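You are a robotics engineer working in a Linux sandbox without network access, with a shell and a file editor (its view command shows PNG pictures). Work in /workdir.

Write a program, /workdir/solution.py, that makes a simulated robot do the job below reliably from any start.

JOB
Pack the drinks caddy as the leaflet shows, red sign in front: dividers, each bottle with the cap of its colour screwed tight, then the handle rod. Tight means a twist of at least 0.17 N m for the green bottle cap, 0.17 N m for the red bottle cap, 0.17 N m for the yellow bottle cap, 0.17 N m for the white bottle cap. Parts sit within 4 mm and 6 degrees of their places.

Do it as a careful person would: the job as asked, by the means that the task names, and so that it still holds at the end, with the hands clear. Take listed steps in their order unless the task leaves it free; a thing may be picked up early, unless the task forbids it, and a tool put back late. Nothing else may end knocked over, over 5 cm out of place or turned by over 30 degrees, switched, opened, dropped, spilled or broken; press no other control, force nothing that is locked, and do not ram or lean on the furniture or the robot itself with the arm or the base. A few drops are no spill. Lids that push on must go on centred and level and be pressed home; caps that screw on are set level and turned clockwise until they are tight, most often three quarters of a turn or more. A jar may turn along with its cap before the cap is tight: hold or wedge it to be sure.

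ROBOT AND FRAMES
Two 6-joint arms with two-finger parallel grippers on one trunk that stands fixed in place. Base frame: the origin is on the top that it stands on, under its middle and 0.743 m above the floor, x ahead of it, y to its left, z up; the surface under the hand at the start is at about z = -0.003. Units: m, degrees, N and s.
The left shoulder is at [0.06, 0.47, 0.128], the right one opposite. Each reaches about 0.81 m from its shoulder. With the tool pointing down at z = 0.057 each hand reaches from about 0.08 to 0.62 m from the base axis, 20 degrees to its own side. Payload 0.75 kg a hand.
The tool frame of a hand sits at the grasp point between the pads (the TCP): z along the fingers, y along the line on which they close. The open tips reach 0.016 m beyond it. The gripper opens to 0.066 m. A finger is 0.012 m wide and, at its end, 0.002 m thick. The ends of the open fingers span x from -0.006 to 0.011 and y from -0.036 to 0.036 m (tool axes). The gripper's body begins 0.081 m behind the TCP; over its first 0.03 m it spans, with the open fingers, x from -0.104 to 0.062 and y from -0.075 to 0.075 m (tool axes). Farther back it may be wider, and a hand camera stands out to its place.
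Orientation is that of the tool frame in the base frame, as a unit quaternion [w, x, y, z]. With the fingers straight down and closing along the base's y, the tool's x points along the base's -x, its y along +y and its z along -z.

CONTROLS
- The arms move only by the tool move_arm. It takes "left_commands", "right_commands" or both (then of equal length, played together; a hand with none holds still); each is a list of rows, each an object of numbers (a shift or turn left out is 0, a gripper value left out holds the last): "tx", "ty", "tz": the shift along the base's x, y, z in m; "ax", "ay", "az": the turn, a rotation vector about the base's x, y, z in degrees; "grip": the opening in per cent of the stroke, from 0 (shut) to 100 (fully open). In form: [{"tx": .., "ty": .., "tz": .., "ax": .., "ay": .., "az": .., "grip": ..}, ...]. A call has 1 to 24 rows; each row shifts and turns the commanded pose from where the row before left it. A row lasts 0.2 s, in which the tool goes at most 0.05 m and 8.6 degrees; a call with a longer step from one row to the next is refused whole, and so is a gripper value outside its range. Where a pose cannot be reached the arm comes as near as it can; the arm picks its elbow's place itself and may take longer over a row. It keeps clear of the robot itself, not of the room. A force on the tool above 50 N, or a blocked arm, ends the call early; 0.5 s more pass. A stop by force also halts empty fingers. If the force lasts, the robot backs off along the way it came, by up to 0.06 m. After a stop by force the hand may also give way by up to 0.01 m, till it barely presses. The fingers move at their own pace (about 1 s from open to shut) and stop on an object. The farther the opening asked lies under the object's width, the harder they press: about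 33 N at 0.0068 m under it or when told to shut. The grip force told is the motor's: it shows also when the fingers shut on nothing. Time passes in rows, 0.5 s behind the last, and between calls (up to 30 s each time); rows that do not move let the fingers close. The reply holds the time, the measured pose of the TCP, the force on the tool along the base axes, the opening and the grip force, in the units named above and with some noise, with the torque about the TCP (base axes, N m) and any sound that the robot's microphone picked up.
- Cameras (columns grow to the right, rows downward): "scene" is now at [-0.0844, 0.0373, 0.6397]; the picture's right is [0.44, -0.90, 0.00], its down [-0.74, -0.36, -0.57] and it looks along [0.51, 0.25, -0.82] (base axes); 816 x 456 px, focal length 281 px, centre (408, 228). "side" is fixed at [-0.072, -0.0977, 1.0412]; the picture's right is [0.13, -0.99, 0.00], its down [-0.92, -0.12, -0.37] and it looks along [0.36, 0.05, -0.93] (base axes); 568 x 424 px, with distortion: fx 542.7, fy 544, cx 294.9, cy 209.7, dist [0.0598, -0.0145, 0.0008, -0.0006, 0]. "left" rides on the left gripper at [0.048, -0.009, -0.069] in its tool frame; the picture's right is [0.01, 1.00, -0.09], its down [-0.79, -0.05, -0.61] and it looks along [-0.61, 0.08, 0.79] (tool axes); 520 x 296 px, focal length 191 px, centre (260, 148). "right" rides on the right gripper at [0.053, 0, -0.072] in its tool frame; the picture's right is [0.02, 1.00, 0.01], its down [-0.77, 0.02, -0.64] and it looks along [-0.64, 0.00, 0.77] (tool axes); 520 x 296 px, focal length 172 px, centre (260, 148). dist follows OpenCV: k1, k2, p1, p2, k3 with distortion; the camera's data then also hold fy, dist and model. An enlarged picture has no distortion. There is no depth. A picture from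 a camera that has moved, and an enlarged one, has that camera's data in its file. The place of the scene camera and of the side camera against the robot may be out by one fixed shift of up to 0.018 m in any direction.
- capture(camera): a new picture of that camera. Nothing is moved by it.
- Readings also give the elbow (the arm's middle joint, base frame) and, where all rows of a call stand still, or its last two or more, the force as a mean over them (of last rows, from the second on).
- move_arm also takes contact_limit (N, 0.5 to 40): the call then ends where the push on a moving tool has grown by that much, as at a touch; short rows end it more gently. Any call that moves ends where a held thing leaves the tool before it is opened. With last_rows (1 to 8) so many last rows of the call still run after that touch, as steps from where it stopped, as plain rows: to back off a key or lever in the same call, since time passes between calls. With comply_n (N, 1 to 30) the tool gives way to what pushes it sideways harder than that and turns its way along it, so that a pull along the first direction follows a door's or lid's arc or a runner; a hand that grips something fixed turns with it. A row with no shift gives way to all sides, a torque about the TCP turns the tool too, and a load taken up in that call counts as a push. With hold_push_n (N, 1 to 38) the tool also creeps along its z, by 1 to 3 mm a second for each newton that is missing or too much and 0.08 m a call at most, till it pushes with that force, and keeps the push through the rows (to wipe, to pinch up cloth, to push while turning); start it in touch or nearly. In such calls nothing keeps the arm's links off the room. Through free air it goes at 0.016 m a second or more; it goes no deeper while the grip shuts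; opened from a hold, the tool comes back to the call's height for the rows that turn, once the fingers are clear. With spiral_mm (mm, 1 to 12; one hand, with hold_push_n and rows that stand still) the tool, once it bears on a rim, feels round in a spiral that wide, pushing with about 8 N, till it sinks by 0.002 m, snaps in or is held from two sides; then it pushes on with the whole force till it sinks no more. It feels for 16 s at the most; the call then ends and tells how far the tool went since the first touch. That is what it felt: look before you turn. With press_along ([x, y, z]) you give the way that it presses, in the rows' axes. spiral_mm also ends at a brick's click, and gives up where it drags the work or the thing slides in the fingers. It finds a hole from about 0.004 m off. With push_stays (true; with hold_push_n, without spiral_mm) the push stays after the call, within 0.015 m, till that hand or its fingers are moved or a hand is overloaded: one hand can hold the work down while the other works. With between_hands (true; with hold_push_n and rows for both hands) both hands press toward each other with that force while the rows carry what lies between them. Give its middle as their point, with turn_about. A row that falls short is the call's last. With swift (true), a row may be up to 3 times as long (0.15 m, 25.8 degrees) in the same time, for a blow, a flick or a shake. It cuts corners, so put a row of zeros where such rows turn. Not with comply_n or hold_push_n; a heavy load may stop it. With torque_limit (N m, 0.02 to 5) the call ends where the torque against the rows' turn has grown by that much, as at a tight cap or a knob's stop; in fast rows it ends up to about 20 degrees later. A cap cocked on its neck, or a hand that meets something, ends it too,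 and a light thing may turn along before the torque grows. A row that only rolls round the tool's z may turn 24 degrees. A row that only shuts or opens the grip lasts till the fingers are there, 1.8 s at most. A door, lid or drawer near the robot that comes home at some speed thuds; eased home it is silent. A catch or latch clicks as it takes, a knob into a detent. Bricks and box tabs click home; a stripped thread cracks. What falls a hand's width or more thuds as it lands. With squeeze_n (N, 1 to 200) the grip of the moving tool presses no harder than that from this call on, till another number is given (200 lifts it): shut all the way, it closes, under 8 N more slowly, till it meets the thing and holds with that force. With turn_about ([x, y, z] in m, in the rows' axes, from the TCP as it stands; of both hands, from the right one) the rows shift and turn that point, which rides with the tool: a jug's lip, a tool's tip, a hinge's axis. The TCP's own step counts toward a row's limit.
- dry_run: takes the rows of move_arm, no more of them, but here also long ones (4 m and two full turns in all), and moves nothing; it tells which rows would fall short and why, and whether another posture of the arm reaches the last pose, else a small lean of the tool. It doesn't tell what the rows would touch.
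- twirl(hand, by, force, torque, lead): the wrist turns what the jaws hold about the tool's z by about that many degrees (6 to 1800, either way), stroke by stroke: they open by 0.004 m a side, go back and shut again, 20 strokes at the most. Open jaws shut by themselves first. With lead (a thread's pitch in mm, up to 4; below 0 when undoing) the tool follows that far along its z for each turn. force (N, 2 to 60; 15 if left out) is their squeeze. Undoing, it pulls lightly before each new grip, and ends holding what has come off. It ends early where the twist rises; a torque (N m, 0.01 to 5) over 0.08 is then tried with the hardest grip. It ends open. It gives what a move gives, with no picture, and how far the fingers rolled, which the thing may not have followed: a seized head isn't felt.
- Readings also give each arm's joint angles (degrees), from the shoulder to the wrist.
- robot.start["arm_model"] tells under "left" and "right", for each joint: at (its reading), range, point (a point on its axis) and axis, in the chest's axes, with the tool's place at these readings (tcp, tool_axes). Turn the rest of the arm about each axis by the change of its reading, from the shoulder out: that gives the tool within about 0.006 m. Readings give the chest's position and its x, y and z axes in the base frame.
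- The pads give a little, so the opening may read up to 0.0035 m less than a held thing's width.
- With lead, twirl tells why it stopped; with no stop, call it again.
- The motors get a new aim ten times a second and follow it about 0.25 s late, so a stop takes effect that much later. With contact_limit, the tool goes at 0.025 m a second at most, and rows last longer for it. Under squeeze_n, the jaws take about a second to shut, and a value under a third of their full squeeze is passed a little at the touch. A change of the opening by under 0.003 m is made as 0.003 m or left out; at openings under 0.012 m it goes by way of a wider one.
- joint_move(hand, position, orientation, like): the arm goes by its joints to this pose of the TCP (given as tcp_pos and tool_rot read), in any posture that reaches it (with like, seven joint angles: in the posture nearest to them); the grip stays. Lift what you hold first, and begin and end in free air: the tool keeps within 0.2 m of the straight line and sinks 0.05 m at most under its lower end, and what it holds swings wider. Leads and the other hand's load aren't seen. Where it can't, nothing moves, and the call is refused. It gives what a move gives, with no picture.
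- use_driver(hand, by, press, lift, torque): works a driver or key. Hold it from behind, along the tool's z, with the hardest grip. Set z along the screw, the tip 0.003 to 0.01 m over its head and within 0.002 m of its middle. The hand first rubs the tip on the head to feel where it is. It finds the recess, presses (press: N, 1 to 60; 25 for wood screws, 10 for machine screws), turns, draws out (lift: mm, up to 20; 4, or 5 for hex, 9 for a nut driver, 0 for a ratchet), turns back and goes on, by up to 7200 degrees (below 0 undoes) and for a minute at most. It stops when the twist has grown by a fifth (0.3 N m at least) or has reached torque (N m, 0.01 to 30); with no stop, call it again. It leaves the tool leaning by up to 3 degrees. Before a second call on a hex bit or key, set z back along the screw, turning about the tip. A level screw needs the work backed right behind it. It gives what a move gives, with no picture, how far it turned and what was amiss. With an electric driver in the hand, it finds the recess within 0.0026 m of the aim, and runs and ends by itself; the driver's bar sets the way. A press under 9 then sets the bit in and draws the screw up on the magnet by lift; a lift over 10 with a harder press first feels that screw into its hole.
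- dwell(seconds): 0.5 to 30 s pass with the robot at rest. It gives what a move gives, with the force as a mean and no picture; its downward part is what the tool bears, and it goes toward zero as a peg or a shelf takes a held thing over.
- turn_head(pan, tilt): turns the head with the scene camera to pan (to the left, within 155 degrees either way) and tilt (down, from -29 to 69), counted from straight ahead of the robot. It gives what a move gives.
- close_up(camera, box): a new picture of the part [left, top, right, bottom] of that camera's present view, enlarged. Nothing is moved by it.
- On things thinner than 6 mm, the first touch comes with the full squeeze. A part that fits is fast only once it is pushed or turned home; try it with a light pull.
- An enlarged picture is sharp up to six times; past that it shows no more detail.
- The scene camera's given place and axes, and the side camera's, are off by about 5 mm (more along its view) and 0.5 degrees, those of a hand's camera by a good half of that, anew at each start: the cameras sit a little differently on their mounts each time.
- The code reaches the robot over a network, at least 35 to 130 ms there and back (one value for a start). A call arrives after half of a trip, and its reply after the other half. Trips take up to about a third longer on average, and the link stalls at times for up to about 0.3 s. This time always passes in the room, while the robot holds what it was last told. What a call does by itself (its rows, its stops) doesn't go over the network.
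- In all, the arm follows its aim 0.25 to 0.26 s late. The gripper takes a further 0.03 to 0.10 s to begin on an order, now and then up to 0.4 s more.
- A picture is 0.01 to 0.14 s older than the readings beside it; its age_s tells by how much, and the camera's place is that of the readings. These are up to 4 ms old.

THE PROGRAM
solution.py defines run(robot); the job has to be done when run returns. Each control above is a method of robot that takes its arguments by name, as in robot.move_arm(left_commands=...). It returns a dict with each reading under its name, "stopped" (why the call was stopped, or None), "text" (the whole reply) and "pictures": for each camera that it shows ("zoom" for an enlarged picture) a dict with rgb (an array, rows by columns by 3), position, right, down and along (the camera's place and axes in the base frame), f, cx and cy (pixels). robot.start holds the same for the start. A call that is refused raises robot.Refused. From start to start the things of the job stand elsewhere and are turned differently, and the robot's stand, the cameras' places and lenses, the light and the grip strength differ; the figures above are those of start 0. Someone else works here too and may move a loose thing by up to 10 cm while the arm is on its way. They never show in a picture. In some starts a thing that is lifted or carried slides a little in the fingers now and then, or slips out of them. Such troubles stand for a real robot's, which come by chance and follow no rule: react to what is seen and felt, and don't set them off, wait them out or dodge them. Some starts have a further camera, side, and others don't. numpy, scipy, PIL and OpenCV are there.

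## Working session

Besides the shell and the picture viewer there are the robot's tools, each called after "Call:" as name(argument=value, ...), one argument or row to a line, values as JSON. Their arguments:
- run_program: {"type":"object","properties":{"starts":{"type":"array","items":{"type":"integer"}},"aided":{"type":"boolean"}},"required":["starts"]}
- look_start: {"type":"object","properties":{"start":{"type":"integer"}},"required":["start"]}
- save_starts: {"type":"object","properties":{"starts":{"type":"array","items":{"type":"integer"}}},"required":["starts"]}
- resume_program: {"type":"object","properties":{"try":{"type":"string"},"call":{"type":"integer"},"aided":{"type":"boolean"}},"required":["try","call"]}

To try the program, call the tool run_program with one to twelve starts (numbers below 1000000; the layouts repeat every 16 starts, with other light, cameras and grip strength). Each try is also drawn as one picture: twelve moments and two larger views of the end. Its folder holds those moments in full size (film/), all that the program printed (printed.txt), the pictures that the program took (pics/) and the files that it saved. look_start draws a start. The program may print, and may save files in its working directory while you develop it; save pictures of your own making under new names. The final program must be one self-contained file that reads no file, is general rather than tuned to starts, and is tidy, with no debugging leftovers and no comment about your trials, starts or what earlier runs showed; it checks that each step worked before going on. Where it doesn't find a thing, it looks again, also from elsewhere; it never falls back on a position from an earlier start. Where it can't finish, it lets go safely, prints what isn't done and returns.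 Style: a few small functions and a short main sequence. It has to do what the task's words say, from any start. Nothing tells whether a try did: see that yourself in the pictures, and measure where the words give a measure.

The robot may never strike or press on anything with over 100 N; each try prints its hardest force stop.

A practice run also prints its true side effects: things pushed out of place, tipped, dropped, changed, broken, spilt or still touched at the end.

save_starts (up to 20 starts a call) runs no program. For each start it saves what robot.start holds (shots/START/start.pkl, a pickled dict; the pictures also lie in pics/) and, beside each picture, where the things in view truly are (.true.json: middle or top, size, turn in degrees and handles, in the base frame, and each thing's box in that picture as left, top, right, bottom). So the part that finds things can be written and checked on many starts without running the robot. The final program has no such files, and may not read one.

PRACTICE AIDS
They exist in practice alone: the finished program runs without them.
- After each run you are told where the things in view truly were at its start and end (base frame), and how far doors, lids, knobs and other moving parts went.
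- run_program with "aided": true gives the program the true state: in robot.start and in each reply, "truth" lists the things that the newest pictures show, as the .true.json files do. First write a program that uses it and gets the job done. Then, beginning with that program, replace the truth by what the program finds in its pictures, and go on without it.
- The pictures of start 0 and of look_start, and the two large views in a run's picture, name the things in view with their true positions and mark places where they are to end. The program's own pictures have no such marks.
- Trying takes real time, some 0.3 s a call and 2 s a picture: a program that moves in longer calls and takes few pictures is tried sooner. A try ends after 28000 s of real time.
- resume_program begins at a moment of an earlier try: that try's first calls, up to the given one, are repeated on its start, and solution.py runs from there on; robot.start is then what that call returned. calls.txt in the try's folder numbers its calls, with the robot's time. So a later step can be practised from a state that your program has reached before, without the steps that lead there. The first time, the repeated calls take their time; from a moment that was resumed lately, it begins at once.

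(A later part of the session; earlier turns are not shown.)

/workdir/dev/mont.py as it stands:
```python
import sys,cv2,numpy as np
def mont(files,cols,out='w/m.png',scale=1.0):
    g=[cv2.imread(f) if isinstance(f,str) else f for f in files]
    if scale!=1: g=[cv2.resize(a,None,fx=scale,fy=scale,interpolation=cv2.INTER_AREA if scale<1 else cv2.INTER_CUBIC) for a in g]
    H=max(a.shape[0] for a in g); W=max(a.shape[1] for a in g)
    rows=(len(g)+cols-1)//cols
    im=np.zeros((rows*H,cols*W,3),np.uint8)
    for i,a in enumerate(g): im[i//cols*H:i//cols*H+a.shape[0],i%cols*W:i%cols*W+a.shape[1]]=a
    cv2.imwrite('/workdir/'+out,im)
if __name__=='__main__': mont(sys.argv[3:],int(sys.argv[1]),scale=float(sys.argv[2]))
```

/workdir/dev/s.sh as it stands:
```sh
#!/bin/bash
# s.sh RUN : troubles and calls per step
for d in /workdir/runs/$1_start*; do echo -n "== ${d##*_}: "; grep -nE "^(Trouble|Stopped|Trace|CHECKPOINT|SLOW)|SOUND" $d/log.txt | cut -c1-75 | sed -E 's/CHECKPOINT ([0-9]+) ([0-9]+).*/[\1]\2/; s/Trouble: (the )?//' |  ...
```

```bash
cd /workdir && cp -r src w/src_042 && dev/s.sh 042
```

```text
== start40: 23:[1]58 53:[2]130 71:[3]188 93:[4]261 116:[5]326 120:yellow bottle is not as expected. 127:there is no way to take the yellow bottle. 129:there is no way to take the yellow bottle. 131:there is no way to take the yellow bottle. 133:there is no way to take the yellow bottle. 134:Stopped: giving up on the yellow bottle. Not done: insert bottle (yello 
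== start41: 23:[1]61 62:[2]148 82:[3]211 103:[4]281 118:fingers missed the red bottle. 143:[5]396 165:[6]466 189:[7]538 209:[8]599 229:[9]653 251:[10]708 272:[11]758 308:[12]960 343:[13]1204 381:[14]1404 419:[15]1634 433:[16]1674 445:[17]1714 458:[18]1752 461:[19]1754 507:[20]1885 
== start42: 23:[1]58 60:[2]140 80:[3]199 101:[4]265 124:[5]331 146:[6]407 169:[7]468 189:[8]523 209:[9]579 231:[10]639 251:[11]696 284:[12]930 319:[13]1176 358:[14]1420 392:[15]1655 404:[16]1684 407:[17]1686 419:[18]1725 433:[19]1761 479:[20]1899 
== start43: 24:[1]53 52:[2]123 72:[3]188 83:fingers missed the green bottle. 89:green bottle is not as expected. 100:stopped in row 6 (left hand): the held thing left the tool; th 120:stopped in row 1 (right hand): the held thing left the tool; t 130:fingers missed the green bottle. 131:Stopped: giving up on the green bottle. Not done: insert bottle (green  
== start44: 23:[1]53 53:[2]119 73:[3]177 94:[4]244 117:[5]311 121:yellow bottle is not as expected. 149:[6]396 172:[7]462 193:[8]521 213:[9]571 236:[10]636 257:[11]686 299:[12]912 334:[13]1121 378:[14]1350 417:[15]1561 429:[16]1595 441:[17]1625 444:[18]1627 456:[19]1669 501:[20]1809 
== start45: 14:caddy is not as expected. 30:[1]62 60:[2]135 78:[3]195 99:[4]262 122:[5]328 144:[6]397 167:[7]461 195:[8]536 215:[9]589 237:[10]653 258:[11]715 292:[12]913 326:[13]1109 365:[14]1316 403:[15]1516 415:[16]1540 427:[17]1573 430:[18]1575 433:[19]1577 436:rod is not as expected. 447:fingers do not get round the rod. 457:fingers missed the rod. 465:fingers do not get round the rod. 514:[20]1757 
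== start46: 23:[1]57 53:[2]127 73:[3]192 94:[4]264 103:stopped in row 23 (right hand): the held thing left the tool;  114:red bottle is not as expected. 126:cannot find: red bottle. 138:cannot find: red bottle. 150:cannot find: red bottle. 151:Stopped: giving up on the red bottle. Not done: insert bottle (red bott 
== start47: 29:[1]67 59:[2]138 79:[3]197 102:[4]271 125:[5]337 146:[6]398 169:[7]464 189:[8]522 210:[9]582 232:[10]648 252:[11]701 286:[12]910 321:[13]1119 371:[14]1335 407:[15]1551 419:[16]1588 432:[17]1623 445:[18]1662 448:[19]1664 497:rod is not centred. 514:[20]1848 
```

```bash
cd /workdir && sed -n '1,12p;94,134p' runs/042_start40/log.txt | cut -c1-230
```

```text
locate [('caddy', True)] True  24s
locate [('green bottle', True), ('red bottle', True), ('yellow bottle', True), ('white bottle', True)] True  16s
locate [('green cap', True), ('red cap', True), ('yellow cap', True), ('white cap', True)] True  4s
locate [('long divider', True)] True  5s
locate [('short divider', True)] True  4s
locate [('rod', True)] True  3s
#10 v2 look left caddy 0.69  corr [-19.2   12.71   1.66] [0.6  5.47 7.12] 10s
#12 v3 look right caddy 0.52 ALL0.54  corr [-17.21  11.65  10.46] [ 0.59 -0.64  4.73] 1s
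choose caddy 1.15 left at [-61.75   0.   159.6 ] z [ 0.  0. -1.] x [-1.  0.  0.] 0.0s
choose caddy 1.17 right at [ 61.75   0.   159.6 ] z [ 0.  0. -1.] x [-1.  0.  0.] 0.0s
choose caddy 1.17 right at [ 61.75   0.   159.6 ] z [ 0.  0. -1.] x [-1.  0.  0.] 0.0s
#16 v4 look right caddy 0.61  corr [ 2.52 -1.31 -5.7 ] [ 0.33 -0.43 -0.  ] 1s
choose red bottle 0.97 right at [  0.    0.  115.9] z [ 0.25  0.07 -0.97] x [-0.26  0.93 -0.26] 0.2s
choose red bottle 0.97 right at [  0.    0.  115.9] z [ 0.25  0.07 -0.97] x [-0.26  0.93 -0.26] 0.2s
#267 v67 look right red bottle 0.61  corr [ 1.72 -2.63  0.07] [-1.54 -1.01 -0.6 ] 1s
choose red bottle 0.88 right at [  0.    0.  115.9] z [ 0.25  0.07 -0.97] x [-0.26  0.93 -0.26] 0.2s
#269 v68 look right red bottle 0.60 ALL0.56  corr [ 0.17 -1.86  1.57] [-0.1  -0.16 -0.48] 1s
   #275 feed True 4.5,4.1,-20.5 F1.6 | 2.8,3.1,-19.7 F2.5 | 1.5,3.7,-15.3 F2.5 | 2.0,2.8,-5.1 F-0.0 | -1.2,0.2,-3.4 F2.0 | -0.6,-1.2,1.1 F3.1 turn [-0.09  0.19  0.23]
grip 25.8
#283 v70 look right caddy 0.71 load 0.57 est [ 43.9  -69.41 179.87  -2.38] true [ 44. -71. 178.  -4.] tilt 5 corr [-3.24  6.43 -2.92] [1.91 3.79 0.44] 2s
   #287 feed True 19.9,5.4,-9.2 F0.5 | 13.5,5.6,-8.0 F1.2 | 8.1,1.3,-5.0 F0.7 | 0.5,0.6,0.1 F1.4 turn [-0.08 -0.06 -0.08]
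#289 v72 look right caddy 0.75 load 0.55 est [ 37.46 -43.17 169.95  -0.89] true [ 38. -44. 169.  -1.] tilt 2 corr [ 0.26  0.32 -0.21] [-0.51 -0.24  0.27] 3s
   #292 feed True 12.0,5.2,-7.8 F1.0 | 4.7,1.6,-4.4 F0.9 | 0.2,0.7,2.4 F1.5 turn [ 0.3  -0.07  0.05]
#294 v74 look right caddy 0.76 load 0.54 est [ 28.69 -26.06 157.43   0.57] true [ 30. -26. 156.   0.] tilt 2 corr [ 0.66 -1.49 -0.09] [0.17 0.06 0.35] 1s
   #299 feed True -1.4,-1.4,-8.8 F-6.3 | -0.5,-1.7,-7.2 F-0.9 | -0.4,-1.7,-5.0 F1.7 | 0.4,0.1,-1.2 F1.0 | 0.2,0.7,1.7 F0.9 turn [ 0.23  0.07 -0.16]
#301 v76 look right caddy 0.77 load 0.58 est [ 30.29 -25.46 141.91   0.02] true [ 31. -26. 141.  -1.] tilt 1 corr [-0.2  -0.52 -0.26] [-0.19  0.15  0.01] 2s
   #303 feed True 0.1,-0.2,-2.9 F2.3 | 0.1,0.6,1.1 F1.0 turn [ 0.23 -0.08 -0.03]
#305 v78 look right caddy 0.77 load 0.57 est [ 28.4  -24.87 133.22   0.06] true [ 30. -25. 132.  -1.] tilt 1 corr [ 0.15  0.5  -0.18] [ 0.05 -0.03  0.04] 2s
   #308 feed True -1.3,-0.1,-5.6 F-1.0 | 0.2,0.3,-2.5 F1.2 | 0.2,-0.5,3.8 F1.5 turn [-0.05  0.16  0.05]
#310 v80 look right caddy 0.76 load 0.59 est [ 28.75 -25.56 116.75  -0.26] true [ 30. -26. 116.  -1.] tilt 1 corr [ 0.51  0.01 -0.05] [-0.24 -0.05  0.07] 1s
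   #320 feed True 0.1,0.9,-42.5 F0.7 | 0.6,0.5,-33.9 F0.0 | 1.1,1.0,-28.4 F-0.5 | 0.6,-0.1,-21.7 F-1.1 | 0.3,0.5,-15.3 F-0.7 | 0.2,-0.0,-11.8 F-0.4 | -0.1,-1.8,-8.3 F-0.3 | -0.2,-1.8,-7.4 F-0.3 | -0.8,0.4,-2.8 F0.4 | -1.0,0.4,-0.2
#322 v82 look right caddy 0.73 load 0.63 est [ 29.15 -24.96  67.27  -1.11] true [ 31. -25.  66.   0.] tilt 1 corr [-0.11 -0.96 -0.34] [0.31 0.05 0.01] 1s
#326 v84 look right red bottle 0.63  corr [0.52 0.28 0.18] [-0.04  0.05 -0.04] 2s
DONE est [ 30.12 -24.57  67.48  -0.71] true [ 31. -24.  65.   0.] tilt 0 74s
CHECKPOINT 5 326 time 320.2
choose yellow bottle 0.32 right at [  0.    0.  115.9] z [ 0.43 -0.25 -0.87] x [0.43 0.75 0.5 ] 0.1s
choose yellow bottle 1.03 right at [  0.    0.  115.9] z [ 0.43 -0.25 -0.87] x [ 0.75 -0.43  0.5 ] 0.2s
#335 v85 look right yellow bottle 0.00  corr [ 6.47 -2.2  -3.08] [-1.4  -3.48 -0.6 ] 1s
Trouble: the yellow bottle is not as expected.
#343 v86 caddy [185.43 -39.97  -2.83] -89.8 moved [ 0.33 -0.97  0.06] [ 0.08  0.08 -0.18] ([0.18, -0.033, 0.092], -90.0)
locate [('yellow bottle', False)] False  6s
#346 v88 look right caddy 0.67  corr [ 3.77 -2.87 -0.32] [ 0.28 -2.02 -0.28] 1s
locate [('yellow bottle', False)] False  5s
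#350 v90 look left caddy 0.69  corr [ 6.26 -7.59  0.99] [-4.29 -2.14 -0.05] 1s
locate [('yellow bottle', True)] True  5s
Trouble: there is no way to take the yellow bottle.
#353 v92 caddy [185.41 -39.92  -2.77] -89.8 moved [-0.02  0.05  0.06] [0.05 0.03 0.02] ([0.18, -0.033, 0.092], -90.0)
Trouble: there is no way to take the yellow bottle.
#354 v93 caddy [185.37 -39.88  -2.71] -89.7 moved [-0.04  0.04  0.06] [0.02 0.01 0.01] ([0.18, -0.033, 0.092], -90.0)
Trouble: there is no way to take the yellow bottle.
#355 v94 caddy [185.34 -39.86  -2.66] -89.7 moved [-0.03  0.02  0.05] [0.01 0.01 0.  ] ([0.18, -0.033, 0.092], -90.0)
Trouble: there is no way to take the yellow bottle.
Stopped: giving up on the yellow bottle. Not done: insert bottle (yellow bottle), insert bottle (white bottle), set on (green cap), set on (red cap), set on (yellow cap), set on (white cap), screw tight (green cap), screw tight (r
```

```bash
cd /workdir && sed -n '72,131p' runs/042_start43/log.txt | cut -c1-260
```

```text
CHECKPOINT 3 188 time 197.5
choose green bottle 0.83 right at [  0.     0.   121.14] z [-0.25  0.43 -0.87] x [-0.75 -0.43 -0.5 ] 0.2s
choose green bottle 0.83 right at [  0.     0.   121.14] z [-0.25  0.43 -0.87] x [-0.75 -0.43 -0.5 ] 0.2s
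#199 v51 look right green bottle 0.76  corr [13.7   6.72  5.52] [ 0.91 -2.25 -0.63] 1s
choose green bottle 0.91 right at [  0.     0.   121.14] z [-0.25  0.43 -0.87] x [-0.75 -0.43 -0.5 ] 0.2s
#201 v52 look right green bottle 0.69  corr [ 0.31  1.42 -1.34] [-0.04  0.18  0.03] 1s
   #209 feed True -7.2,13.2,-27.1 F0.3 | -5.8,11.4,-25.3 F0.0 | -4.5,10.4,-20.4 F0.6 | -1.8,7.0,-18.3 F-1.2 | -2.4,6.5,-10.7 F1.4 | -2.3,1.9,-8.0 F2.0 | -1.3,0.6,-2.8 F2.4 | 0.1,-0.3,3.0 F1.8 turn [ 0.2   0.05 -0.1 ]
settle 4 [ 0.6 -0.6  2.8] from [ 0.1 -0.3  3.   0.2  0.1 -0.1]
   #214 MOVED yellow cap -41 27 0 0 0
   #214 MOVED green bottle 3 90 -36 5 96
grip 0.0
Trouble: the fingers missed the green bottle.
#223 v53 caddy [185.69 -39.39  -3.95] -90.1 moved [-0.53 -0.23 -0.03] [-0.   -0.05  0.07] ([0.18, -0.042, 0.095], -90.0)
choose green bottle 0.81 right at [  0.     0.   121.14] z [-0.25  0.43 -0.87] x [0.75 0.43 0.5 ] 0.2s
choose green bottle 0.81 right at [  0.     0.   121.14] z [-0.25  0.43 -0.87] x [0.75 0.43 0.5 ] 0.2s
ALIAS green bottle [0.03 0.13 0.1 ] [ -0.42   0.02 117.93]
#229 v54 look right green bottle 0.30  corr [ 0.63 -2.44  2.45] [ 0.07 -0.91 -0.88] 1s
Trouble: the green bottle is not as expected.
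#235 v55 caddy [185.73 -39.38  -4.  ] -90.1 moved [ 0.03  0.01 -0.04] [-0.02 -0.03 -0.  ] ([0.18, -0.042, 0.095], -90.0)
locate [('green bottle', True)] True  3s
choose green bottle 0.92 left at [ 0.    0.   67.52] z [-0.   -0.93 -0.36] x [-0.31  0.18 -0.93] 0.3s
choose green bottle 0.92 left at [ 0.    0.   67.52] z [-0.   -0.93 -0.36] x [-0.31  0.18 -0.93] 0.8s
#239 v57 look left green bottle 0.79  corr [ 6.15  0.53 -6.25] [1.3  1.78 1.98] 1s
choose green bottle 1.17 left at [ 0.    0.   67.52] z [-0.   -0.93 -0.36] x [-0.31  0.18 -0.93] 0.3s
#241 v58 look left green bottle 0.77  corr [-1.32  0.31  0.18] [ 0.5  -0.24  0.2 ] 1s
   #246 feed True -2.4,-12.4,-23.5 F1.6 | 1.7,-9.8,-16.5 F2.0 | 0.4,-6.7,-12.0 F2.9 | 0.9,-3.9,-5.6 F2.8 | 0.0,-0.2,-0.4 F2.8 turn [-0.22 -0.05 -0.07]
grip 47.4
   #254 STOP
Trouble: stopped in row 6 (left hand): the held thing left the tool; the commanded pose is now the measured one.
   #255 MOVED green bottle 51 10 -155 54 81
#261 v59 caddy [185.75 -39.39  -4.03] -90.1 moved [ 0.02 -0.01 -0.04] [-0.   -0.01 -0.01] ([0.18, -0.042, 0.095], -90.0)
locate [('green bottle', True)] True  4s
choose green bottle 0.92 left at [ 0.    0.   67.52] z [-0.   -0.93 -0.36] x [-0.31  0.18 -0.93] 0.4s
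choose green bottle 0.92 left at [ 0.    0.   67.52] z [-0.   -0.93 -0.36] x [-0.31  0.18 -0.93] 0.3s
#264 v61 look left green bottle 0.78  corr [-1.38 -1.73  4.07] [-2.22 -2.13 -2.71] 1s
choose green bottle 1.21 left at [ 0.    0.   67.52] z [-0.   -0.84 -0.54] x [-0.47  0.27 -0.84] 0.3s
#266 v62 look left green bottle 0.70  corr [-0.59 -0.13 -0.01] [0.36 0.15 0.32] 1s
   #272 feed True -11.1,-4.5,-21.4 F1.8 | -8.0,-3.5,-17.1 F2.4 | -6.2,-2.1,-13.6 F3.4 | -2.4,-2.4,-8.9 F4.3 | -1.3,0.3,-3.1 F2.0 | 1.0,0.1,1.4 F3.3 turn [-0.18  0.11 -0.17]
grip 47.4
   #286 feed False -0.4,-0.3,-41.0 F0.3 | -0.4,-0.1,-36.8 F1.4 | 1.1,0.1,-32.9 F0.4 | 1.2,0.3,-30.0 F0.8 | 0.3,0.9,-26.0 F1.0 | -1.2,0.5,-22.3 F2.4 | -1.6,1.8,-21.9 F10.8 turn [0.45 0.48 0.23]
choose green bottle 0.19 right at [  0.     0.   121.14] z [ 0.35  0.35 -0.87] x [ 0.61 -0.61 -0.5 ] 0.1s
choose green bottle 1.03 right at [  0.     0.   121.14] z [ 0.35  0.35 -0.87] x [-0.61 -0.61 -0.5 ] 0.2s
#296 v63 look right green bottle 0.71  corr [ 1.79 -4.55  1.61] [-0.35  2.28  0.84] 1s
choose green bottle 1.03 right at [  0.     0.   121.14] z [ 0.5   0.5  -0.71] x [-0.18 -0.68 -0.71] 0.2s
#299 v64 look right green bottle 0.57  corr [ 4.44 -0.93  0.48] [-0.26 -0.07 -0.37] 1s
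   #307 feed True -7.4,19.6,-22.3 F0.9 | -5.1,16.5,-25.8 F3.0 | -5.2,16.0,-20.3 F4.1 | -4.1,13.8,-12.8 F6.0 | -2.2,9.2,-10.0 F5.5 | -1.6,5.9,-4.1 F5.3 | -0.7,1.3,-1.0 F6.4 | 0.1,-1.3,0.8 F6.1 turn [-0.3  -0.15 -0.  ]
grip 25.3
   #321 STOP
Trouble: stopped in row 1 (right hand): the held thing left the tool; the commanded pose is now the measured one.
#328 v65 caddy [185.77 -39.39  -4.06] -90.1 moved [ 0.02 -0.01 -0.03] [-0.   -0.01  0.  ] ([0.18, -0.042, 0.095], -90.0)
locate [('green bottle', True)] True  8s
choose green bottle 1.11 right at [  0.     0.   121.14] z [ 0.25 -0.07 -0.97] x [-0.25 -0.93 -0.26] 0.8s
choose green bottle 1.11 right at [  0.     0.   121.14] z [ 0.25 -0.07 -0.97] x [-0.25 -0.93 -0.26] 0.6s
#332 v67 look right green bottle 0.65  corr [-9.62  3.31 -9.  ] [ 1.66 -2.78 -0.36] 1s
choose green bottle 1.15 right at [  0.     0.   121.14] z [ 0.25 -0.07 -0.97] x [-0.25 -0.93 -0.26] 0.8s
#334 v68 look right green bottle 0.68  corr [-0.19 -0.58  0.45] [ 0.03 -0.15  0.03] 1s
   #340 feed True 5.1,0.6,-27.3 F2.1 | 6.0,0.8,-21.3 F3.0 | 4.1,0.6,-15.2 F2.8 | 2.2,1.1,-9.4 F2.5 | 1.2,0.1,-3.7 F2.6 | -0.5,-0.3,1.8 F2.8 turn [ 0.3  -0.23 -0.13]
grip 29.8
Trouble: the fingers missed the green bottle.
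Stopped: giving up on the green bottle. Not done: insert bottle (green bottle), insert bottle (red bottle), insert bottle (yellow bottle), insert bottle (white bottle), set on (green cap), set on (red cap), set on (yellow cap), set on (white cap), screw tight 
```

```bash
cd /workdir && sed -n '73,151p' runs/042_start46/log.txt | cut -c1-230
```

```text
CHECKPOINT 3 192 time 197.0
choose green bottle 1.09 right at [  0.     0.   124.24] z [ 0.22 -0.13 -0.97] x [-0.5  -0.82 -0.26] 0.3s
choose green bottle 1.09 right at [  0.     0.   124.24] z [ 0.22 -0.13 -0.97] x [-0.5  -0.82 -0.26] 0.3s
#201 v53 look right green bottle 0.73  corr [10.61  2.32  3.9 ] [ 3.02 -3.47 -1.02] 1s
choose green bottle 1.15 right at [  0.     0.   124.24] z [ 0.22 -0.13 -0.97] x [-0.5  -0.82 -0.26] 0.3s
#203 v54 look right green bottle 0.74  corr [ 0.2  -0.57  0.05] [-0.08 -0.13 -0.4 ] 1s
   #211 feed True -4.0,6.2,-26.1 F1.8 | -3.4,5.9,-20.3 F0.7 | -1.4,2.7,-20.0 F0.8 | -2.5,2.1,-17.8 F4.1 | -2.2,2.1,-13.3 F2.9 | -0.6,2.0,-6.0 F2.3 | -0.9,1.1,-1.0 F3.6 | 0.2,-0.4,2.1 F3.2 turn [-0.02 -0.03 -0.16]
grip 26.4
#223 v56 look right caddy 0.72 load 0.66 est [ -9.33 -52.53 184.35   1.2 ] true [ -9.07 -53.17 183.     1.  ] tilt 4 corr [-1.58  0.64 -1.77] [-1.67  3.    1.21] 3s
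   #229 feed True 20.5,18.5,-9.2 F-7.5 | 14.3,13.7,-10.4 F-4.0 | 9.8,11.9,-11.3 F2.0 | 5.8,6.0,-7.3 F2.5 | 0.6,2.1,-1.4 F2.9 | -2.2,-0.9,0.8 F3.2 turn [ 0.02  0.1  -0.28]
#231 v58 look right caddy 0.70 load 0.68 est [-31.62 -23.5  167.22   0.12] true [-31.59 -23.55 166.     0.  ] tilt 0 corr [ 1.28  0.13 -0.79] [-0.25 -0.02 -0.25] 1s
   #234 feed True -2.6,-3.3,-10.8 F-0.9 | 0.6,-0.4,-1.5 F0.1 | 0.6,-0.4,2.6 F-0.3 turn [ 0.46 -0.14 -0.04]
#236 v60 look right caddy 0.71 load 0.68 est [-31.21 -27.57 150.18  -0.09] true [-30.52 -27.54 149.     0.  ] tilt 0 corr [-0.15 -0.51 -0.96] [-0.08  0.07 -0.03] 1s
   #237 feed True 1.2,0.8,2.4 F-0.4 turn [ 0.54 -0.24  0.09]
#239 v62 look right caddy 0.71 load 0.69 est [-31.49 -27.56 141.63  -0.02] true [-31.52 -27.55 141.     0.  ] tilt 0 corr [0.12 0.41 0.56] [ 0.26 -0.06 -0.03] 1s
   #243 feed True 0.8,0.3,-8.3 F-1.3 | 1.1,0.1,-5.7 F-0.9 | 1.2,0.9,-1.3 F-1.8 | -0.9,0.8,1.0 F-1.0 turn [-0.01  0.29 -0.09]
#245 v64 look right caddy 0.70 load 0.69 est [-29.68 -25.27 128.35  -0.25] true [-29.56 -25.52 127.     0.  ] tilt 1 corr [ 0.73 -0.58 -0.22] [-0.12 -0.09 -0.22] 2s
   #257 feed True -0.6,-0.4,-50.9 F-4.0 | 0.1,-0.9,-50.2 F-1.8 | -0.4,-1.1,-48.7 F0.6 | -0.9,-1.5,-46.1 F-0.3 | 0.4,0.3,-40.2 F0.3 | 0.7,0.0,-34.6 F-0.1 | 0.4,0.2,-28.1 F-0.3 | 0.6,-0.7,-21.8 F-0.6 | -2.9,1.0,-16.2 F0.5 | 0.2,1.2,
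#259 v66 look right caddy 0.73 load 0.68 est [-31.22 -27.86  71.32  -0.17] true [-31.52 -27.55  70.     0.  ] tilt 0 corr [-0.3  -0.16  0.31] [ 0.18  0.03 -0.31] 1s
#264 v68 look right green bottle 0.70  corr [-1.38  0.46  0.75] [0.09 0.13 0.5 ] 1s
DONE est [-31.56 -27.67  71.32   0.01] true [-31.52 -27.55  70.     0.  ] tilt 0 81s
CHECKPOINT 4 264 time 274.6
choose red bottle 1.12 right at [  0.     0.   124.24] z [ 0.25  0.07 -0.97] x [-0.23  0.94 -0.26] 0.3s
choose red bottle 1.12 right at [  0.     0.   124.24] z [ 0.25  0.07 -0.97] x [-0.23  0.94 -0.26] 0.3s
#270 v69 look right red bottle 0.71  corr [1.33 0.85 2.11] [ 1.06 -2.34  0.01] 1s
choose red bottle 1.15 right at [  0.     0.   124.24] z [ 0.25  0.07 -0.97] x [-0.23  0.94 -0.26] 0.3s
#272 v70 look right red bottle 0.71  corr [ 0.52 -0.3   0.43] [ 0.14 -0.   -0.38] 1s
   #278 feed True -2.2,3.6,-27.2 F2.8 | -0.9,5.4,-21.5 F4.2 | -1.3,4.8,-15.5 F2.4 | -0.2,2.4,-11.5 F1.9 | -0.8,1.0,-5.5 F2.7 | -0.8,0.4,0.6 F2.5 turn [ 0.36 -0.17  0.06]
grip 25.7
   #286 STOP
Trouble: stopped in row 23 (right hand): the held thing left the tool; the commanded pose is now the measured one.
   #287 MOVED red bottle -281 97 -229 160 90
#295 v71 caddy [183.44 -39.16  -4.23] -91.4 moved [ 0.13  0.33 -0.01] [ 0.01 -0.01  0.1 ] ([0.187, -0.04, 0.094], -91.0)
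locate [('red bottle', False)] False  3s
#298 v73 look right caddy 0.73  corr [-0.2  -0.41 -4.65] [0.2  0.85 0.69] 1s
locate [('red bottle', False)] False  2s
#302 v75 look left caddy 0.57  corr [-15.43   0.6    1.12] [3.74 2.53 0.17] 1s
locate [('red bottle', True)] True  3s
choose red bottle 1.18 right at [ 0.    0.   69.25] z [-0.84  0.   -0.54] x [ 0.47 -0.27  0.84] 0.5s
choose red bottle 1.18 right at [ 0.    0.   69.25] z [-0.84  0.   -0.54] x [ 0.47 -0.27  0.84] 0.4s
#306 v77 look right red bottle 0.21 ALL0.49  corr [-4.32 -4.4  -8.96] [-3.21  0.11 -1.34] 1s
Trouble: the red bottle is not as expected.
#308 v78 caddy [183.46 -39.12  -4.27] -91.3 moved [ 0.02  0.05 -0.03] [ 0.   -0.    0.01] ([0.187, -0.04, 0.094], -91.0)
locate [('red bottle', False)] False  3s
#312 v80 look right caddy 0.75  corr [ 0.41 -0.17 -0.33] [0.07 0.1  0.17] 1s
locate [('red bottle', False)] False  3s
#316 v82 look left caddy 0.57  corr [-0.51 -0.71  0.91] [ 0.33  0.14 -0.1 ] 1s
locate [('red bottle', False)] False  2s
locate [('red bottle', False)] False  3s
#322 v85 look right caddy 0.74  corr [-0.04 -0.36  0.24] [-0.19  0.14  0.08] 1s
locate [('red bottle', False)] False  5s
#326 v87 look left caddy 0.58  corr [-0.31 -0.03  0.25] [-0.07 -0.06 -0.01] 1s
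locate [('red bottle', False)] False  6s
Trouble: cannot find: red bottle.
#329 v89 caddy [183.47 -39.17  -4.27] -91.3 moved [ 0.   -0.06 -0.01] [-0. -0. -0.] ([0.187, -0.04, 0.094], -91.0)
locate [('red bottle', False)] False  5s
#332 v91 look right caddy 0.73  corr [-0.58  0.35 -0.55] [ 0.06 -0.09 -0.05] 1s
locate [('red bottle', False)] False  4s
#336 v93 look left caddy 0.56  corr [ 0.07 -0.4   0.39] [0.15 0.18 0.02] 1s
locate [('red bottle', False)] False  2s
locate [('red bottle', False)] False  3s
#341 v96 look right caddy 0.73  corr [ 0.34 -0.17  0.14] [ 0.02 -0.12 -0.07] 1s
locate [('red bottle', False)] False  3s
#345 v98 look left caddy 0.58  corr [-0.32  0.22  0.15] [-0.02 -0.02  0.1 ] 1s
locate [('red bottle', False)] False  3s
Trouble: cannot find: red bottle.
#348 v100 caddy [183.43 -39.23  -4.3 ] -91.4 moved [-0.04 -0.05 -0.02] [-0.01  0.01 -0.01] ([0.187, -0.04, 0.094], -91.0)
locate [('red bottle', False)] False  3s
#351 v102 look right caddy 0.74  corr [ 0.02  0.01 -0.07] [0.09 0.08 0.05] 1s
locate [('red bottle', False)] False  3s
#355 v104 look left caddy 0.57  corr [ 0.08 -0.43 -0.23] [ 0.01 -0.08 -0.1 ] 1s
locate [('red bottle', False)] False  3s
locate [('red bottle', False)] False  3s
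#360 v107 look right caddy 0.73  corr [ 0.06 -0.03  0.06] [-0.14 -0.01 -0.01] 1s
locate [('red bottle', False)] False  4s
#364 v109 look left caddy 0.57  corr [-0.01  0.14 -0.05] [ 0.05 -0.06 -0.01] 1s
locate [('red bottle', False)] False  3s
Trouble: cannot find: red bottle.
Stopped: giving up on the red bottle. Not done: insert bottle (red bottle), insert bottle (yellow bottle), insert bottle (white bottle), set on (green cap), set on (red cap), set on (yellow cap), set on (white cap), screw tight (g
```

```bash
cd /workdir && ls runs/042_start40 | grep -E "v00[1-9]|v08[5-9]|v09"; sed -n 12,24p runs/042_start40/log.txt | cut -c1-200; python3 dev/mont.py 2 0.8 runs/042_start40/v001* runs/042_start40/v085* runs/042_start40/v087* runs/042_start40/v089* runs/042_start40/v091*
```

```text
v001_find.jpg
v002_caddy.jpg
v003_caddy.jpg
v004_caddy.jpg
v005_caddy.jpg
v006_caddy.jpg
v007_caddy.jpg
v008_caddy.jpg
v009_caddy.jpg
v085_yellow_bottle.jpg
v086_head.jpg
v087_find.jpg
v088_caddy.jpg
v089_find.jpg
v090_caddy.jpg
v091_find.jpg
v092_head.jpg
v093_head.jpg
v094_head.jpg
v095_end.jpg
#16 v4 look right caddy 0.61  corr [ 2.52 -1.31 -5.7 ] [ 0.33 -0.43 -0.  ] 1s
choose caddy 1.21 right at [ 61.75   0.   159.6 ] z [ 0.  0. -1.] x [-1.  0.  0.] 0.0s
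#18 v5 look right caddy 0.64  corr [ 0.27 -0.74 -0.73] [0.42 0.   0.29] 0s
   #24 feed True 0.0,0.2,-28.7 F3.0 | -0.8,0.7,-23.4 F2.3 | -1.2,0.3,-16.4 F3.6 | -0.4,0.1,-10.6 F2.7 | 0.6,0.2,-4.5 F3.1 | 0.9,-0.3,1.5 F4.0 turn [0.24 0.13 0.01]
grip 8.9
#32 v7 look right caddy 0.68 load 0.68 est [ 0.    0.   92.96  0.  ] true [ 0.  0. 95.  0.] tilt 1 corr [ 1.21  0.74 -0.39] [-0.43  0.5  -0.17] 1s
   #37 feed True -0.4,0.5,-12.1 F-1.9 | -0.1,0.4,-7.7 F-1.7 | 0.1,1.0,-3.4 F-0.9 | -0.1,-0.7,-1.0 F-1.6 | 0.7,-0.7,1.2 F-2.1 turn [-0.26 -0.28 -0.08]
#39 v9 look right caddy 0.68 load 0.68 est [ 0.    0.   92.96  0.  ] true [ 0.  0. 94.  0.] tilt 1 corr [-0.14 -0.11 -0.28] [-0.06 -0.12  0.08] 1s
   #47 feed False 1.0,0.9,-14.4 F-1.9 | -0.6,-0.6,-14.4 F-1.9 | -0.4,-2.3,-12.5 F-0.9 | 0.3,-2.0,-11.7 F-1.6 | -0.5,-0.6,-9.8 F-0.1 | -0.6,0.8,-5.9 F-1.6 | -1.3,-1.0,-5.0 F4.5 | -1.6,-1.1,-4.8 F10.8 t
#57 v10 caddy [184.62 -40.16  -2.88] -90.0 moved [-0.38 -0.16  0.  ] [-0.04  0.12  0.02] ([0.179, -0.033, 0.092], -90.0)
DONE est [ 0.    0.   92.96  0.  ] true [ 0.  0. 93.  0.] tilt 0 43s
CHECKPOINT 1 58 time 70.1
choose long divider 0.64 left at [17.1   0.   54.15] z [ 0.07  0.   -1.  ] x [-0.    1.   -0.07] 0.7s
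```

View /workdir/w/m.png

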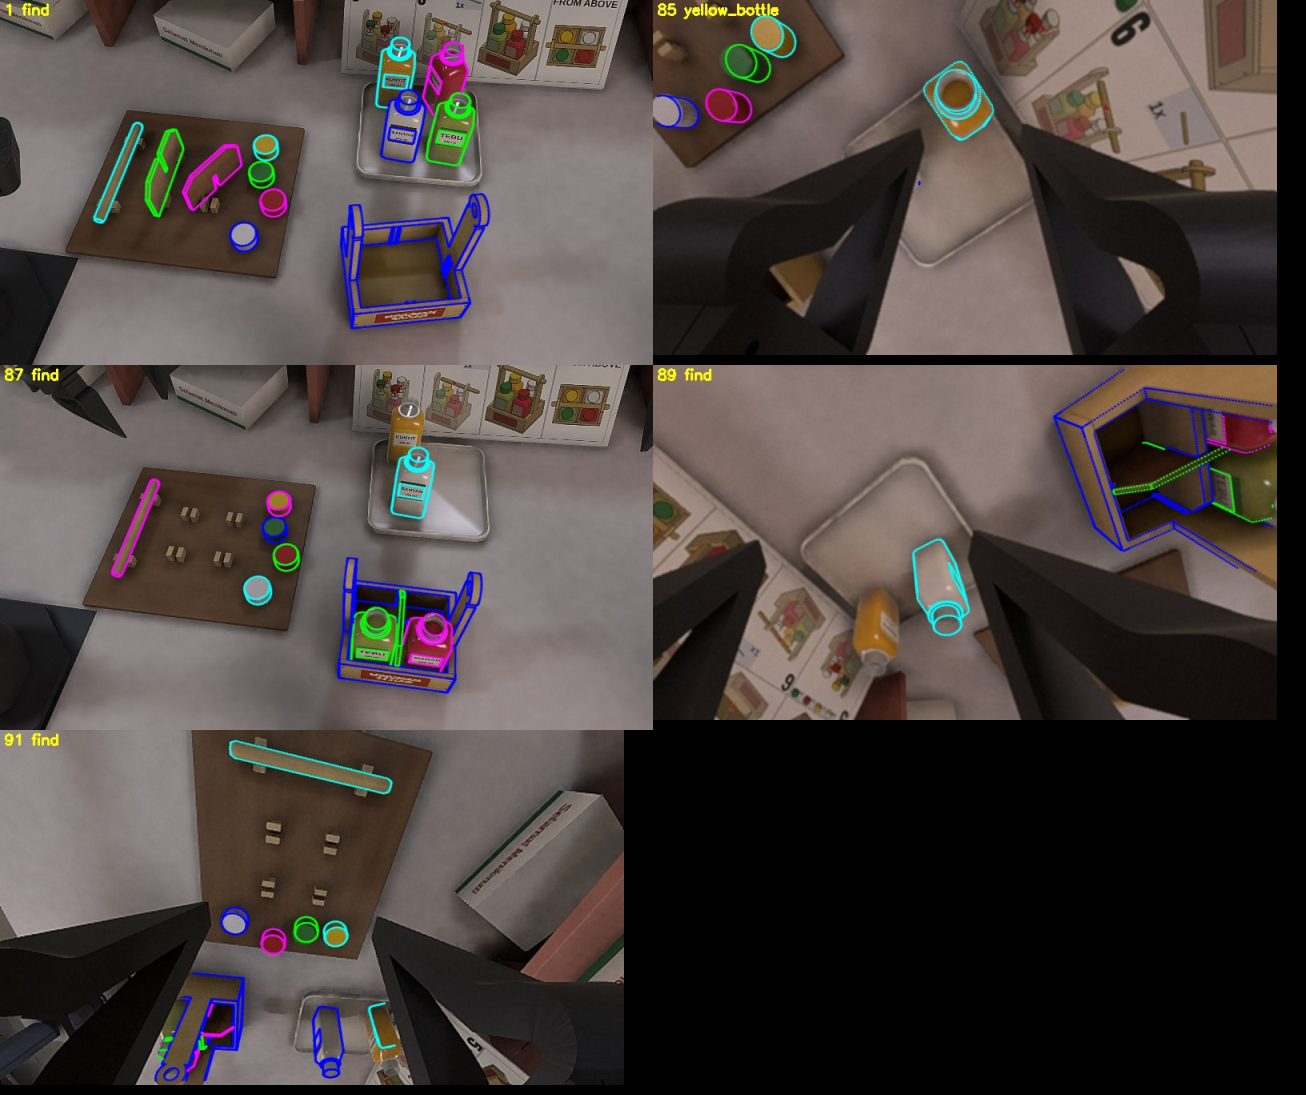

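```bash
cd /workdir && cat src/c_vision.py && cat dev/lib.py
```

```text
# ---------------------------------------------------------------- fitting shapes to pictures

def camera_pose(picture):
    U, _, Vt = np.linalg.svd(np.c_[picture["right"], picture["down"], picture["along"]])
    return pose(picture["position"], U @ Vt)


class View(Placed):
    """A picture at the pose of its camera, and the hands that block its sight."""

    def __init__(self, picture, camera, hands=()):
        super().__init__(np.eye(4), camera)
        self.f, self.centre = picture["f"], np.array([picture["cx"], picture["cy"]]) - 0.5
        self.rgb = np.asarray(picture["rgb"], np.uint8)
        self.size = np.array(self.rgb.shape[1::-1])
        self.log = np.log(cv2.GaussianBlur(self.rgb.astype(np.float32), (0, 0), 0.7) + 25)
        self.hands, self.distances, self.maps, self.margin = hands, None, {}, 0.7

    def project(self, points):
        x = apply(inv(self.T), points)
        return self.centre + self.f * x[..., :2] / np.maximum(x[..., 2:], MM)

    def pixels(self, points, motions):
        """Columns and rows of the points after each of many motions (4 x 4)."""
        x = np.float32((inv(self.T) @ motions)[:, :3]) @ np.float32(np.c_[points, np.ones(len(points))].T)
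        return np.float32(self.f) * x[:, :2] / np.maximum(x[:, 2:], MM) + np.float32(self.centre)[:, None]

    def sample(self, maps, layers, points, motions):
        """For each motion, the mean over the points of what their layers of the maps hold."""
        u, v = np.int32(self.pixels(points, motions) + 0.5).swapaxes(0, 1)
        inside = (u >= 0) & (u < self.size[0]) & (v >= 0) & (v < self.size[1])
        return (maps[layers, v * inside, u * inside] * inside).sum(1) / max(len(points), 1)

    def contains(self, X):
        uv = self.project(X)
        return (apply(inv(self.T), X)[:, 2] > 0.02) & (uv > 3).all(1) & (uv < self.size - 4).all(1)

    def visible(self, X, bodies):
        """Indices of the points of the first body that are in the picture and not hidden."""
        eye, uv, index = self.T[:3, 3], self.project(X), np.flatnonzero(self.contains(X))
        for other in [*self.hands, *bodies]:
            box = self.project(other.bounds(5))
            if len(index) and (box.min(0) < uv[index].max(0)).all() and (box.max(0) > uv[index].min(0)).all():
                margin = -0.15 if other is bodies[0] else self.margin if other in bodies or self.rides(other.carrier) else 5
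                index = index[~other.shape.hides(other.local(eye), other.local(X[index]), margin)]
        return index

    def edges(self, body, others=()):
        """Indices of the body's edge samples that can be seen."""
        index = body.shape.outline(body.local(self.T[:3, 3]))
        return index[self.visible(body.world(body.shape.points[index]), list(dict.fromkeys([body, *others])))]

    def tints(self):
        """Log red/green and green/blue of each pixel, against the picture's grey."""
        return -np.diff(self.log - np.median(self.log[::4, ::4], axis=(0, 1)), axis=2)

    def tint(self, X, bodies):
        """The tint of the more colourful half of the points in sight; with none in sight, one that no part has."""
        u, v = np.int32(self.project(X[self.visible(X, bodies)]) + 0.5).T
        tints = self.tints()[v, u]
        strength = norm(tints, axis=1)
        return np.median(tints[strength >= np.median(strength)], axis=0) if len(u) else -np.ones(2)

    def trace(self, body, index):
        """Place, pixel, image direction and weight (by image length) of edge samples."""
        shape = body.shape
        X = body.world(shape.points[index])
        uv = self.project(X)
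        way = (self.project(body.world(shape.points[index] + 0.01 * shape.tangents[index])) - uv) * 100
        size = norm(way, axis=1) + 1e-9
        return X, uv, way / size[:, None], np.minimum(size * shape.lengths[index], 6) / 6

    def nearest_edges(self, uv, way, sigma):
        """The offset across each sample to the likeliest picture edge, and a weight from 0 to 1."""
        steps = span(int(2.5 * sigma + 3), 1)
        lines = uv[:, None] + steps[:, None] * (way[:, ::-1] * (-1, 1))[:, None]
        profile = np.mean([cv2.remap(self.log, (lines + a * way[:, None]).astype(np.float32), None,
                                     cv2.INTER_LINEAR, borderMode=cv2.BORDER_REPLICATE)
                           for a in (-1.5, 0, 1.5)], axis=0)
        slope = norm(profile[:, 2:] - profile[:, :-2], axis=2)
        a, b, c = slope[:, :-2], slope[:, 1:-1], slope[:, 2:]
        peak = (b > a) & (b >= c)
        offset = peak * (steps[2:-2] + 0.5 * (c - a) / np.maximum(2 * b - a - c, 1e-6))
        weight = peak * b ** 2 / (b ** 2 + 0.1 ** 2) * (0.5 + 0.5 * b / (slope.max(1, keepdims=True) + 1e-6))
        weight = weight * np.exp(-0.5 * (offset / sigma) ** 2)
        best = np.arange(len(uv)), weight.argmax(1)
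        return offset[best], weight[best]

    def closeness(self, tolerance):
        """For each of 8 edge directions, a map of how near such an edge is, less the local mean."""
        if self.distances is None:
            smooth = cv2.GaussianBlur(self.log, (0, 0), 0.8)
            gx, gy = (cv2.Sobel(smooth, cv2.CV_32F, *d) for d in ((1, 0), (0, 1)))
            strongest = (gx ** 2 + gy ** 2).argmax(2)[..., None]
            gx, gy = (np.take_along_axis(g, strongest, 2)[..., 0] for g in (gx, gy))
            edges = cv2.Canny(np.int16(gx * 500), np.int16(gy * 500), 45, 100, L2gradient=True) > 0
            angle = np.degrees(np.arctan2(gy, gx)) + 90
            self.distances = [cv2.distanceTransform(np.uint8(~edges | (abs(wrap(angle - 22.5 * k, 180)) > 20)),
                                                    cv2.DIST_L2, 3) for k in range(8)]
        if tolerance not in self.maps:
            maps = [np.exp(-0.5 * np.minimum(d / tolerance, 9) ** 2) for d in self.distances]
            self.maps[tolerance] = np.array([m - 0.7 * cv2.blur(m, (8 * tolerance + 1,) * 2) for m in maps])
        return self.maps[tolerance]


def fit(views, bodies, free, others=(), sigmas=(3, 2, 1.3, 1), scale_sd=0.0, moved=()):
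    """Move the free things till the bodies' edges lie on those in the pictures.

    free maps each thing to six standard deviations (mm, degrees) of its pose; moved tells by how many it has left that already.
    Returns the share of the visible edges that the pictures show, of each body with its riders and of "all".
    """
    things = list(free)
    sd = np.r_[np.ravel([free[t] for t in things]), scale_sd]
    moved = np.pad(moved, (0, len(sd) - len(moved)))
    for sigma in sigmas:
        seen = [(v, b, v.edges(b, [*bodies, *others])) for v in views for b in bodies]
        for _ in range(2):
            A, y, tally = np.eye(len(sd)), -moved, {b: np.zeros(2) for b in bodies}
            for view, body, index in (s for s in seen if len(s[2])):
                X, uv, way, length = view.trace(body, index)
                offset, weight = view.nearest_edges(uv, way, sigma)
                tally[body] += weight @ length, length.sum()
                across, T = way[:, ::-1] * (-1, 1), view.T
                g = np.c_[across * view.f, -((uv - view.centre) * across).sum(1)] @ T[:3, :3].T
                g /= ((X - T[:3, 3]) @ T[:3, 2])[:, None]
                J = np.zeros((len(X), len(sd)))
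                J[:, -1] = (g * (X - body.T[:3, 3])).sum(1)
                for k, thing in enumerate(things):
                    if body.rides(thing) != view.rides(thing):
                        F = thing.frame()
                        R = F[:3, :3] * (1 if body.rides(thing) else -1)
                        J[:, 6 * k:6 * k + 6] = np.c_[g @ R * MM, np.radians(np.cross(X - F[:3, 3], g)) @ R]
                J, weight = J * sd, weight * length / (2 * sigma ** 2)
                A, y = A + J.T @ (J * weight[:, None]), y + J.T @ (weight * offset)
            step = np.linalg.solve(A, y)
            moved += step
            for thing, change in zip(things, (sd * step)[:-1].reshape(-1, 1, 6)):
                thing.T = motions_of(thing, change)[0] @ thing.T
            for body in bodies:
                body.scale *= 1 + scale_sd * step[-1]
    sums = {key: sum(tally[b] for b in bodies if key == "all" or b.rides(key)) for key in [*bodies, "all"]}
    return {key: found / (total + 3) for key, (found, total) in sums.items()}


def resolve(views, body, others):
    """Of the poses in which a body looks much the same, take one that clearly has more edges seen and fewer missed."""
    def tally(T):
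        body.T, found, total = T, 0, 1
        fit(views, [body], {body: [1, 1, 1, 0.1, 0.1, 5]}, others, (1.5,))
        for view in views:
            _, uv, way, length = view.trace(body, view.edges(body, others))
            if len(uv):
                found, total = found + length @ view.nearest_edges(uv, way, 1)[1], total + length.sum()
        return found, total, body.T

    if body.aliases and not body.fallen():
        start = body.T
        found, total, _ = tally(start)
        gains = [(min(f - found / total * t, f - found - 0.35 * (t - total)), T)
                 for f, t, T in (tally(start @ alias) for alias in body.aliases)]
        body.T = max([(1.2, start), *gains], key=lambda gain: gain[0])[1]


class Outline:
    """A sample of the edges that a view shows of some bodies, to try many small motions on."""

    def __init__(self, view, bodies, others=(), count=160):
        traces = [view.trace(b, view.edges(b, [*bodies, *others])) for b in bodies]
        X, _, way, length = (np.concatenate(column) for column in zip(*traces))
        direction = np.round(np.degrees(np.arctan2(way[:, 1], way[:, 0])) / 22.5).astype(int) % 8
        weight = length / np.sqrt(np.bincount(direction, length)[direction] + 3)
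        pick = np.searchsorted(np.cumsum(weight), np.linspace(0.001, 0.999, count * (len(X) > 8)) * weight.sum())
        self.view, self.points, self.direction = view, X[pick], direction[pick]

    def scores(self, motions, maps):
        return self.view.sample(maps, self.direction, self.points, motions)


def motions_of(thing, changes):
    """The motions (4 x 4) that shift a thing and turn it about its origin by rows of mm and degrees."""
    origin, axes = thing.frame()[:3, 3], thing.frame()[:3, :3]
    motions = np.tile(np.eye(4), (len(changes), 1, 1))
    motions[:, :3, :3] = Rotation.from_rotvec(changes[:, 3:] @ axes.T, degrees=True).as_matrix()
    motions[:, :3, 3] = origin - motions[:, :3, :3] @ origin + changes[:, :3] @ axes.T * MM
    return motions


def peaks(scores, places, apart, count):
    """Indices of the best scores whose places lie apart from each other."""
    scores, found = np.array(scores, float), []
    while len(found) < count and np.isfinite(scores).any():
        found.append(scores.argmax())
        scores[norm(places - places[found[-1]], axis=1) < apart] = -np.inf
    return found


def search(thing, sd, views, bodies, others=()):
    """Move one thing to where the pictures agree best, within a few standard deviations (mm, degrees). Returns how many."""
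    outlines = [o for view in views for o in [Outline(view, bodies, others)] if o.points.size]
    random, steps = np.random.default_rng(0), np.zeros((1, 6))

    def motions(steps):
        return inv(motions_of(thing, steps * sd)) if views[0].rides(thing) else motions_of(thing, steps * sd)

    spreads = [norm(o.view.pixels(o.points, motions(random.normal(size=(50, 6)))).std(0), axis=0).mean() for o in outlines]
    for width, count, keep in ((1.3, 5000, 8), (0.4, 500, 5), (0.15, 500, 1)) if outlines else ():
        steps = (steps[:, None] + width * random.normal(size=(count, 6))).reshape(-1, 6)
        scores = np.mean([o.scores(motions(steps), o.view.closeness(int(np.clip(spread * width ** 0.6 / 7, 2, 12))))
                          for o, spread in zip(outlines, spreads)], axis=0)
        places = np.hstack([o.view.pixels(o.points[::20], motions(steps)).reshape(len(steps), -1) for o in outlines])
        steps = steps[peaks(scores - 0.002 * (steps ** 2).sum(1), places, 0.8 * norm(spreads), keep)]
    thing.T = motions_of(thing, steps * sd)[0] @ thing.T
    return steps[0]


def match(thing, sd, views, bodies, others, widths=(0, 1, 1.7, 3)):
    """Fit one thing, searching ever more widely till the pictures show most of the bodies' edges. Returns that share.

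    A fit counts less the farther it lies from the expected pose.
    """
    start, frame, results = thing.T, thing.frame(), []
    for width in widths:
        thing.T = start
        moved = search(thing, width * np.array(sd), views, bodies, others) if width else ()
        share = fit(views, bodies, {thing: max(width, 1) * np.array(sd)}, others, moved=moved)["all"]
        change = inv(frame) @ thing.T @ inv(start) @ frame
        surprise = norm(np.r_[change[:3, 3] / MM, rotvec(change)] / np.maximum(sd, 0.1))
        results.append((share - min(0.002 * surprise ** 2, 0.1), share, thing.T))
        if results[-1][0] > 0.58:
            break
    _, share, thing.T = max(results, key=lambda result: result[0])
    return share


import glob,pickle,sys,os
src=''.join(open(f).read() for f in sorted(glob.glob('/workdir/src/*.py')))+open('/workdir/dev/hook.py').read()
exec(compile(src,'solution','exec'))
def overlay(view,bodies,others=(),k=1.0,tag=''):
    im = cv2.resize(view.rgb[:, :, ::-1].copy(), None, fx=k, fy=k, interpolation=cv2.INTER_CUBIC)
    for n, b in enumerate(bodies):
        for p in view.project(b.world(b.shape.points[view.edges(b, [*bodies, *others])])):
            cv2.circle(im, tuple(np.int32(((p + 0.5) * k - 0.5) * 16)), 10, [(255, 0, 0), (0, 255, 0), (255, 0, 255), (255, 255, 0)][n % 4], -1, cv2.LINE_AA, 4)
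    cv2.putText(im, tag, (5, 18), 0, 0.6, (0, 255, 255), 2)
    return im
sys.path.insert(0,'/workdir/dev')
from mont import mont
import json
def fake(n, canonical=True):
    class Rb: start=pickle.load(open(f'/workdir/shots/{n}/start.pkl','rb'))
    rig=Rig(Rb); truth={}
    for f in glob.glob(f'/workdir/shots/{n}/pics/*.true.json'):
        d=json.load(open(f)); d=d if isinstance(d,list) else d['things']
        truth.update({t['name']:t for t in d})
    for k,b in true_bodies(truth.values()).items():
        p=rig.parts[k]; p.T,p.scale,p.known=b.T,b.scale,True
    if canonical: rig.caddy.T=raised(CADDY_SPOT,rig.caddy.T[2,3])
    for a in rig.arms: a.seat=pose((0.2,0.36*a.side,0.27),rot(0,0,-75*a.side)@DOWN)
    return rig
def replay(f, which='before'):
    d=pickle.load(open(f,'rb')); shots=[{**s,'rgb':cv2.imdecode(s['rgb'],1)} for s in d['shots']]
    class Rb:
        def close_up(self,**k): return {'stopped':None,'pictures':{'zoom':shots[-1 if k['camera']==d['args'][0] else 0]}}
    rig=restore(Rb(), d[which]); rig.state['truth']=d['truth'] or []
    arm=getattr(rig,d['args'][0]); other=[a for a in rig.arms if a is not arm][0]
    views=[View(s,a.camera,[x.hand() for x in rig.arms]) for s,a in zip(shots[::-1],(arm,other))]
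    return rig,arm,rig.parts[d['args'][1]],views,d
```

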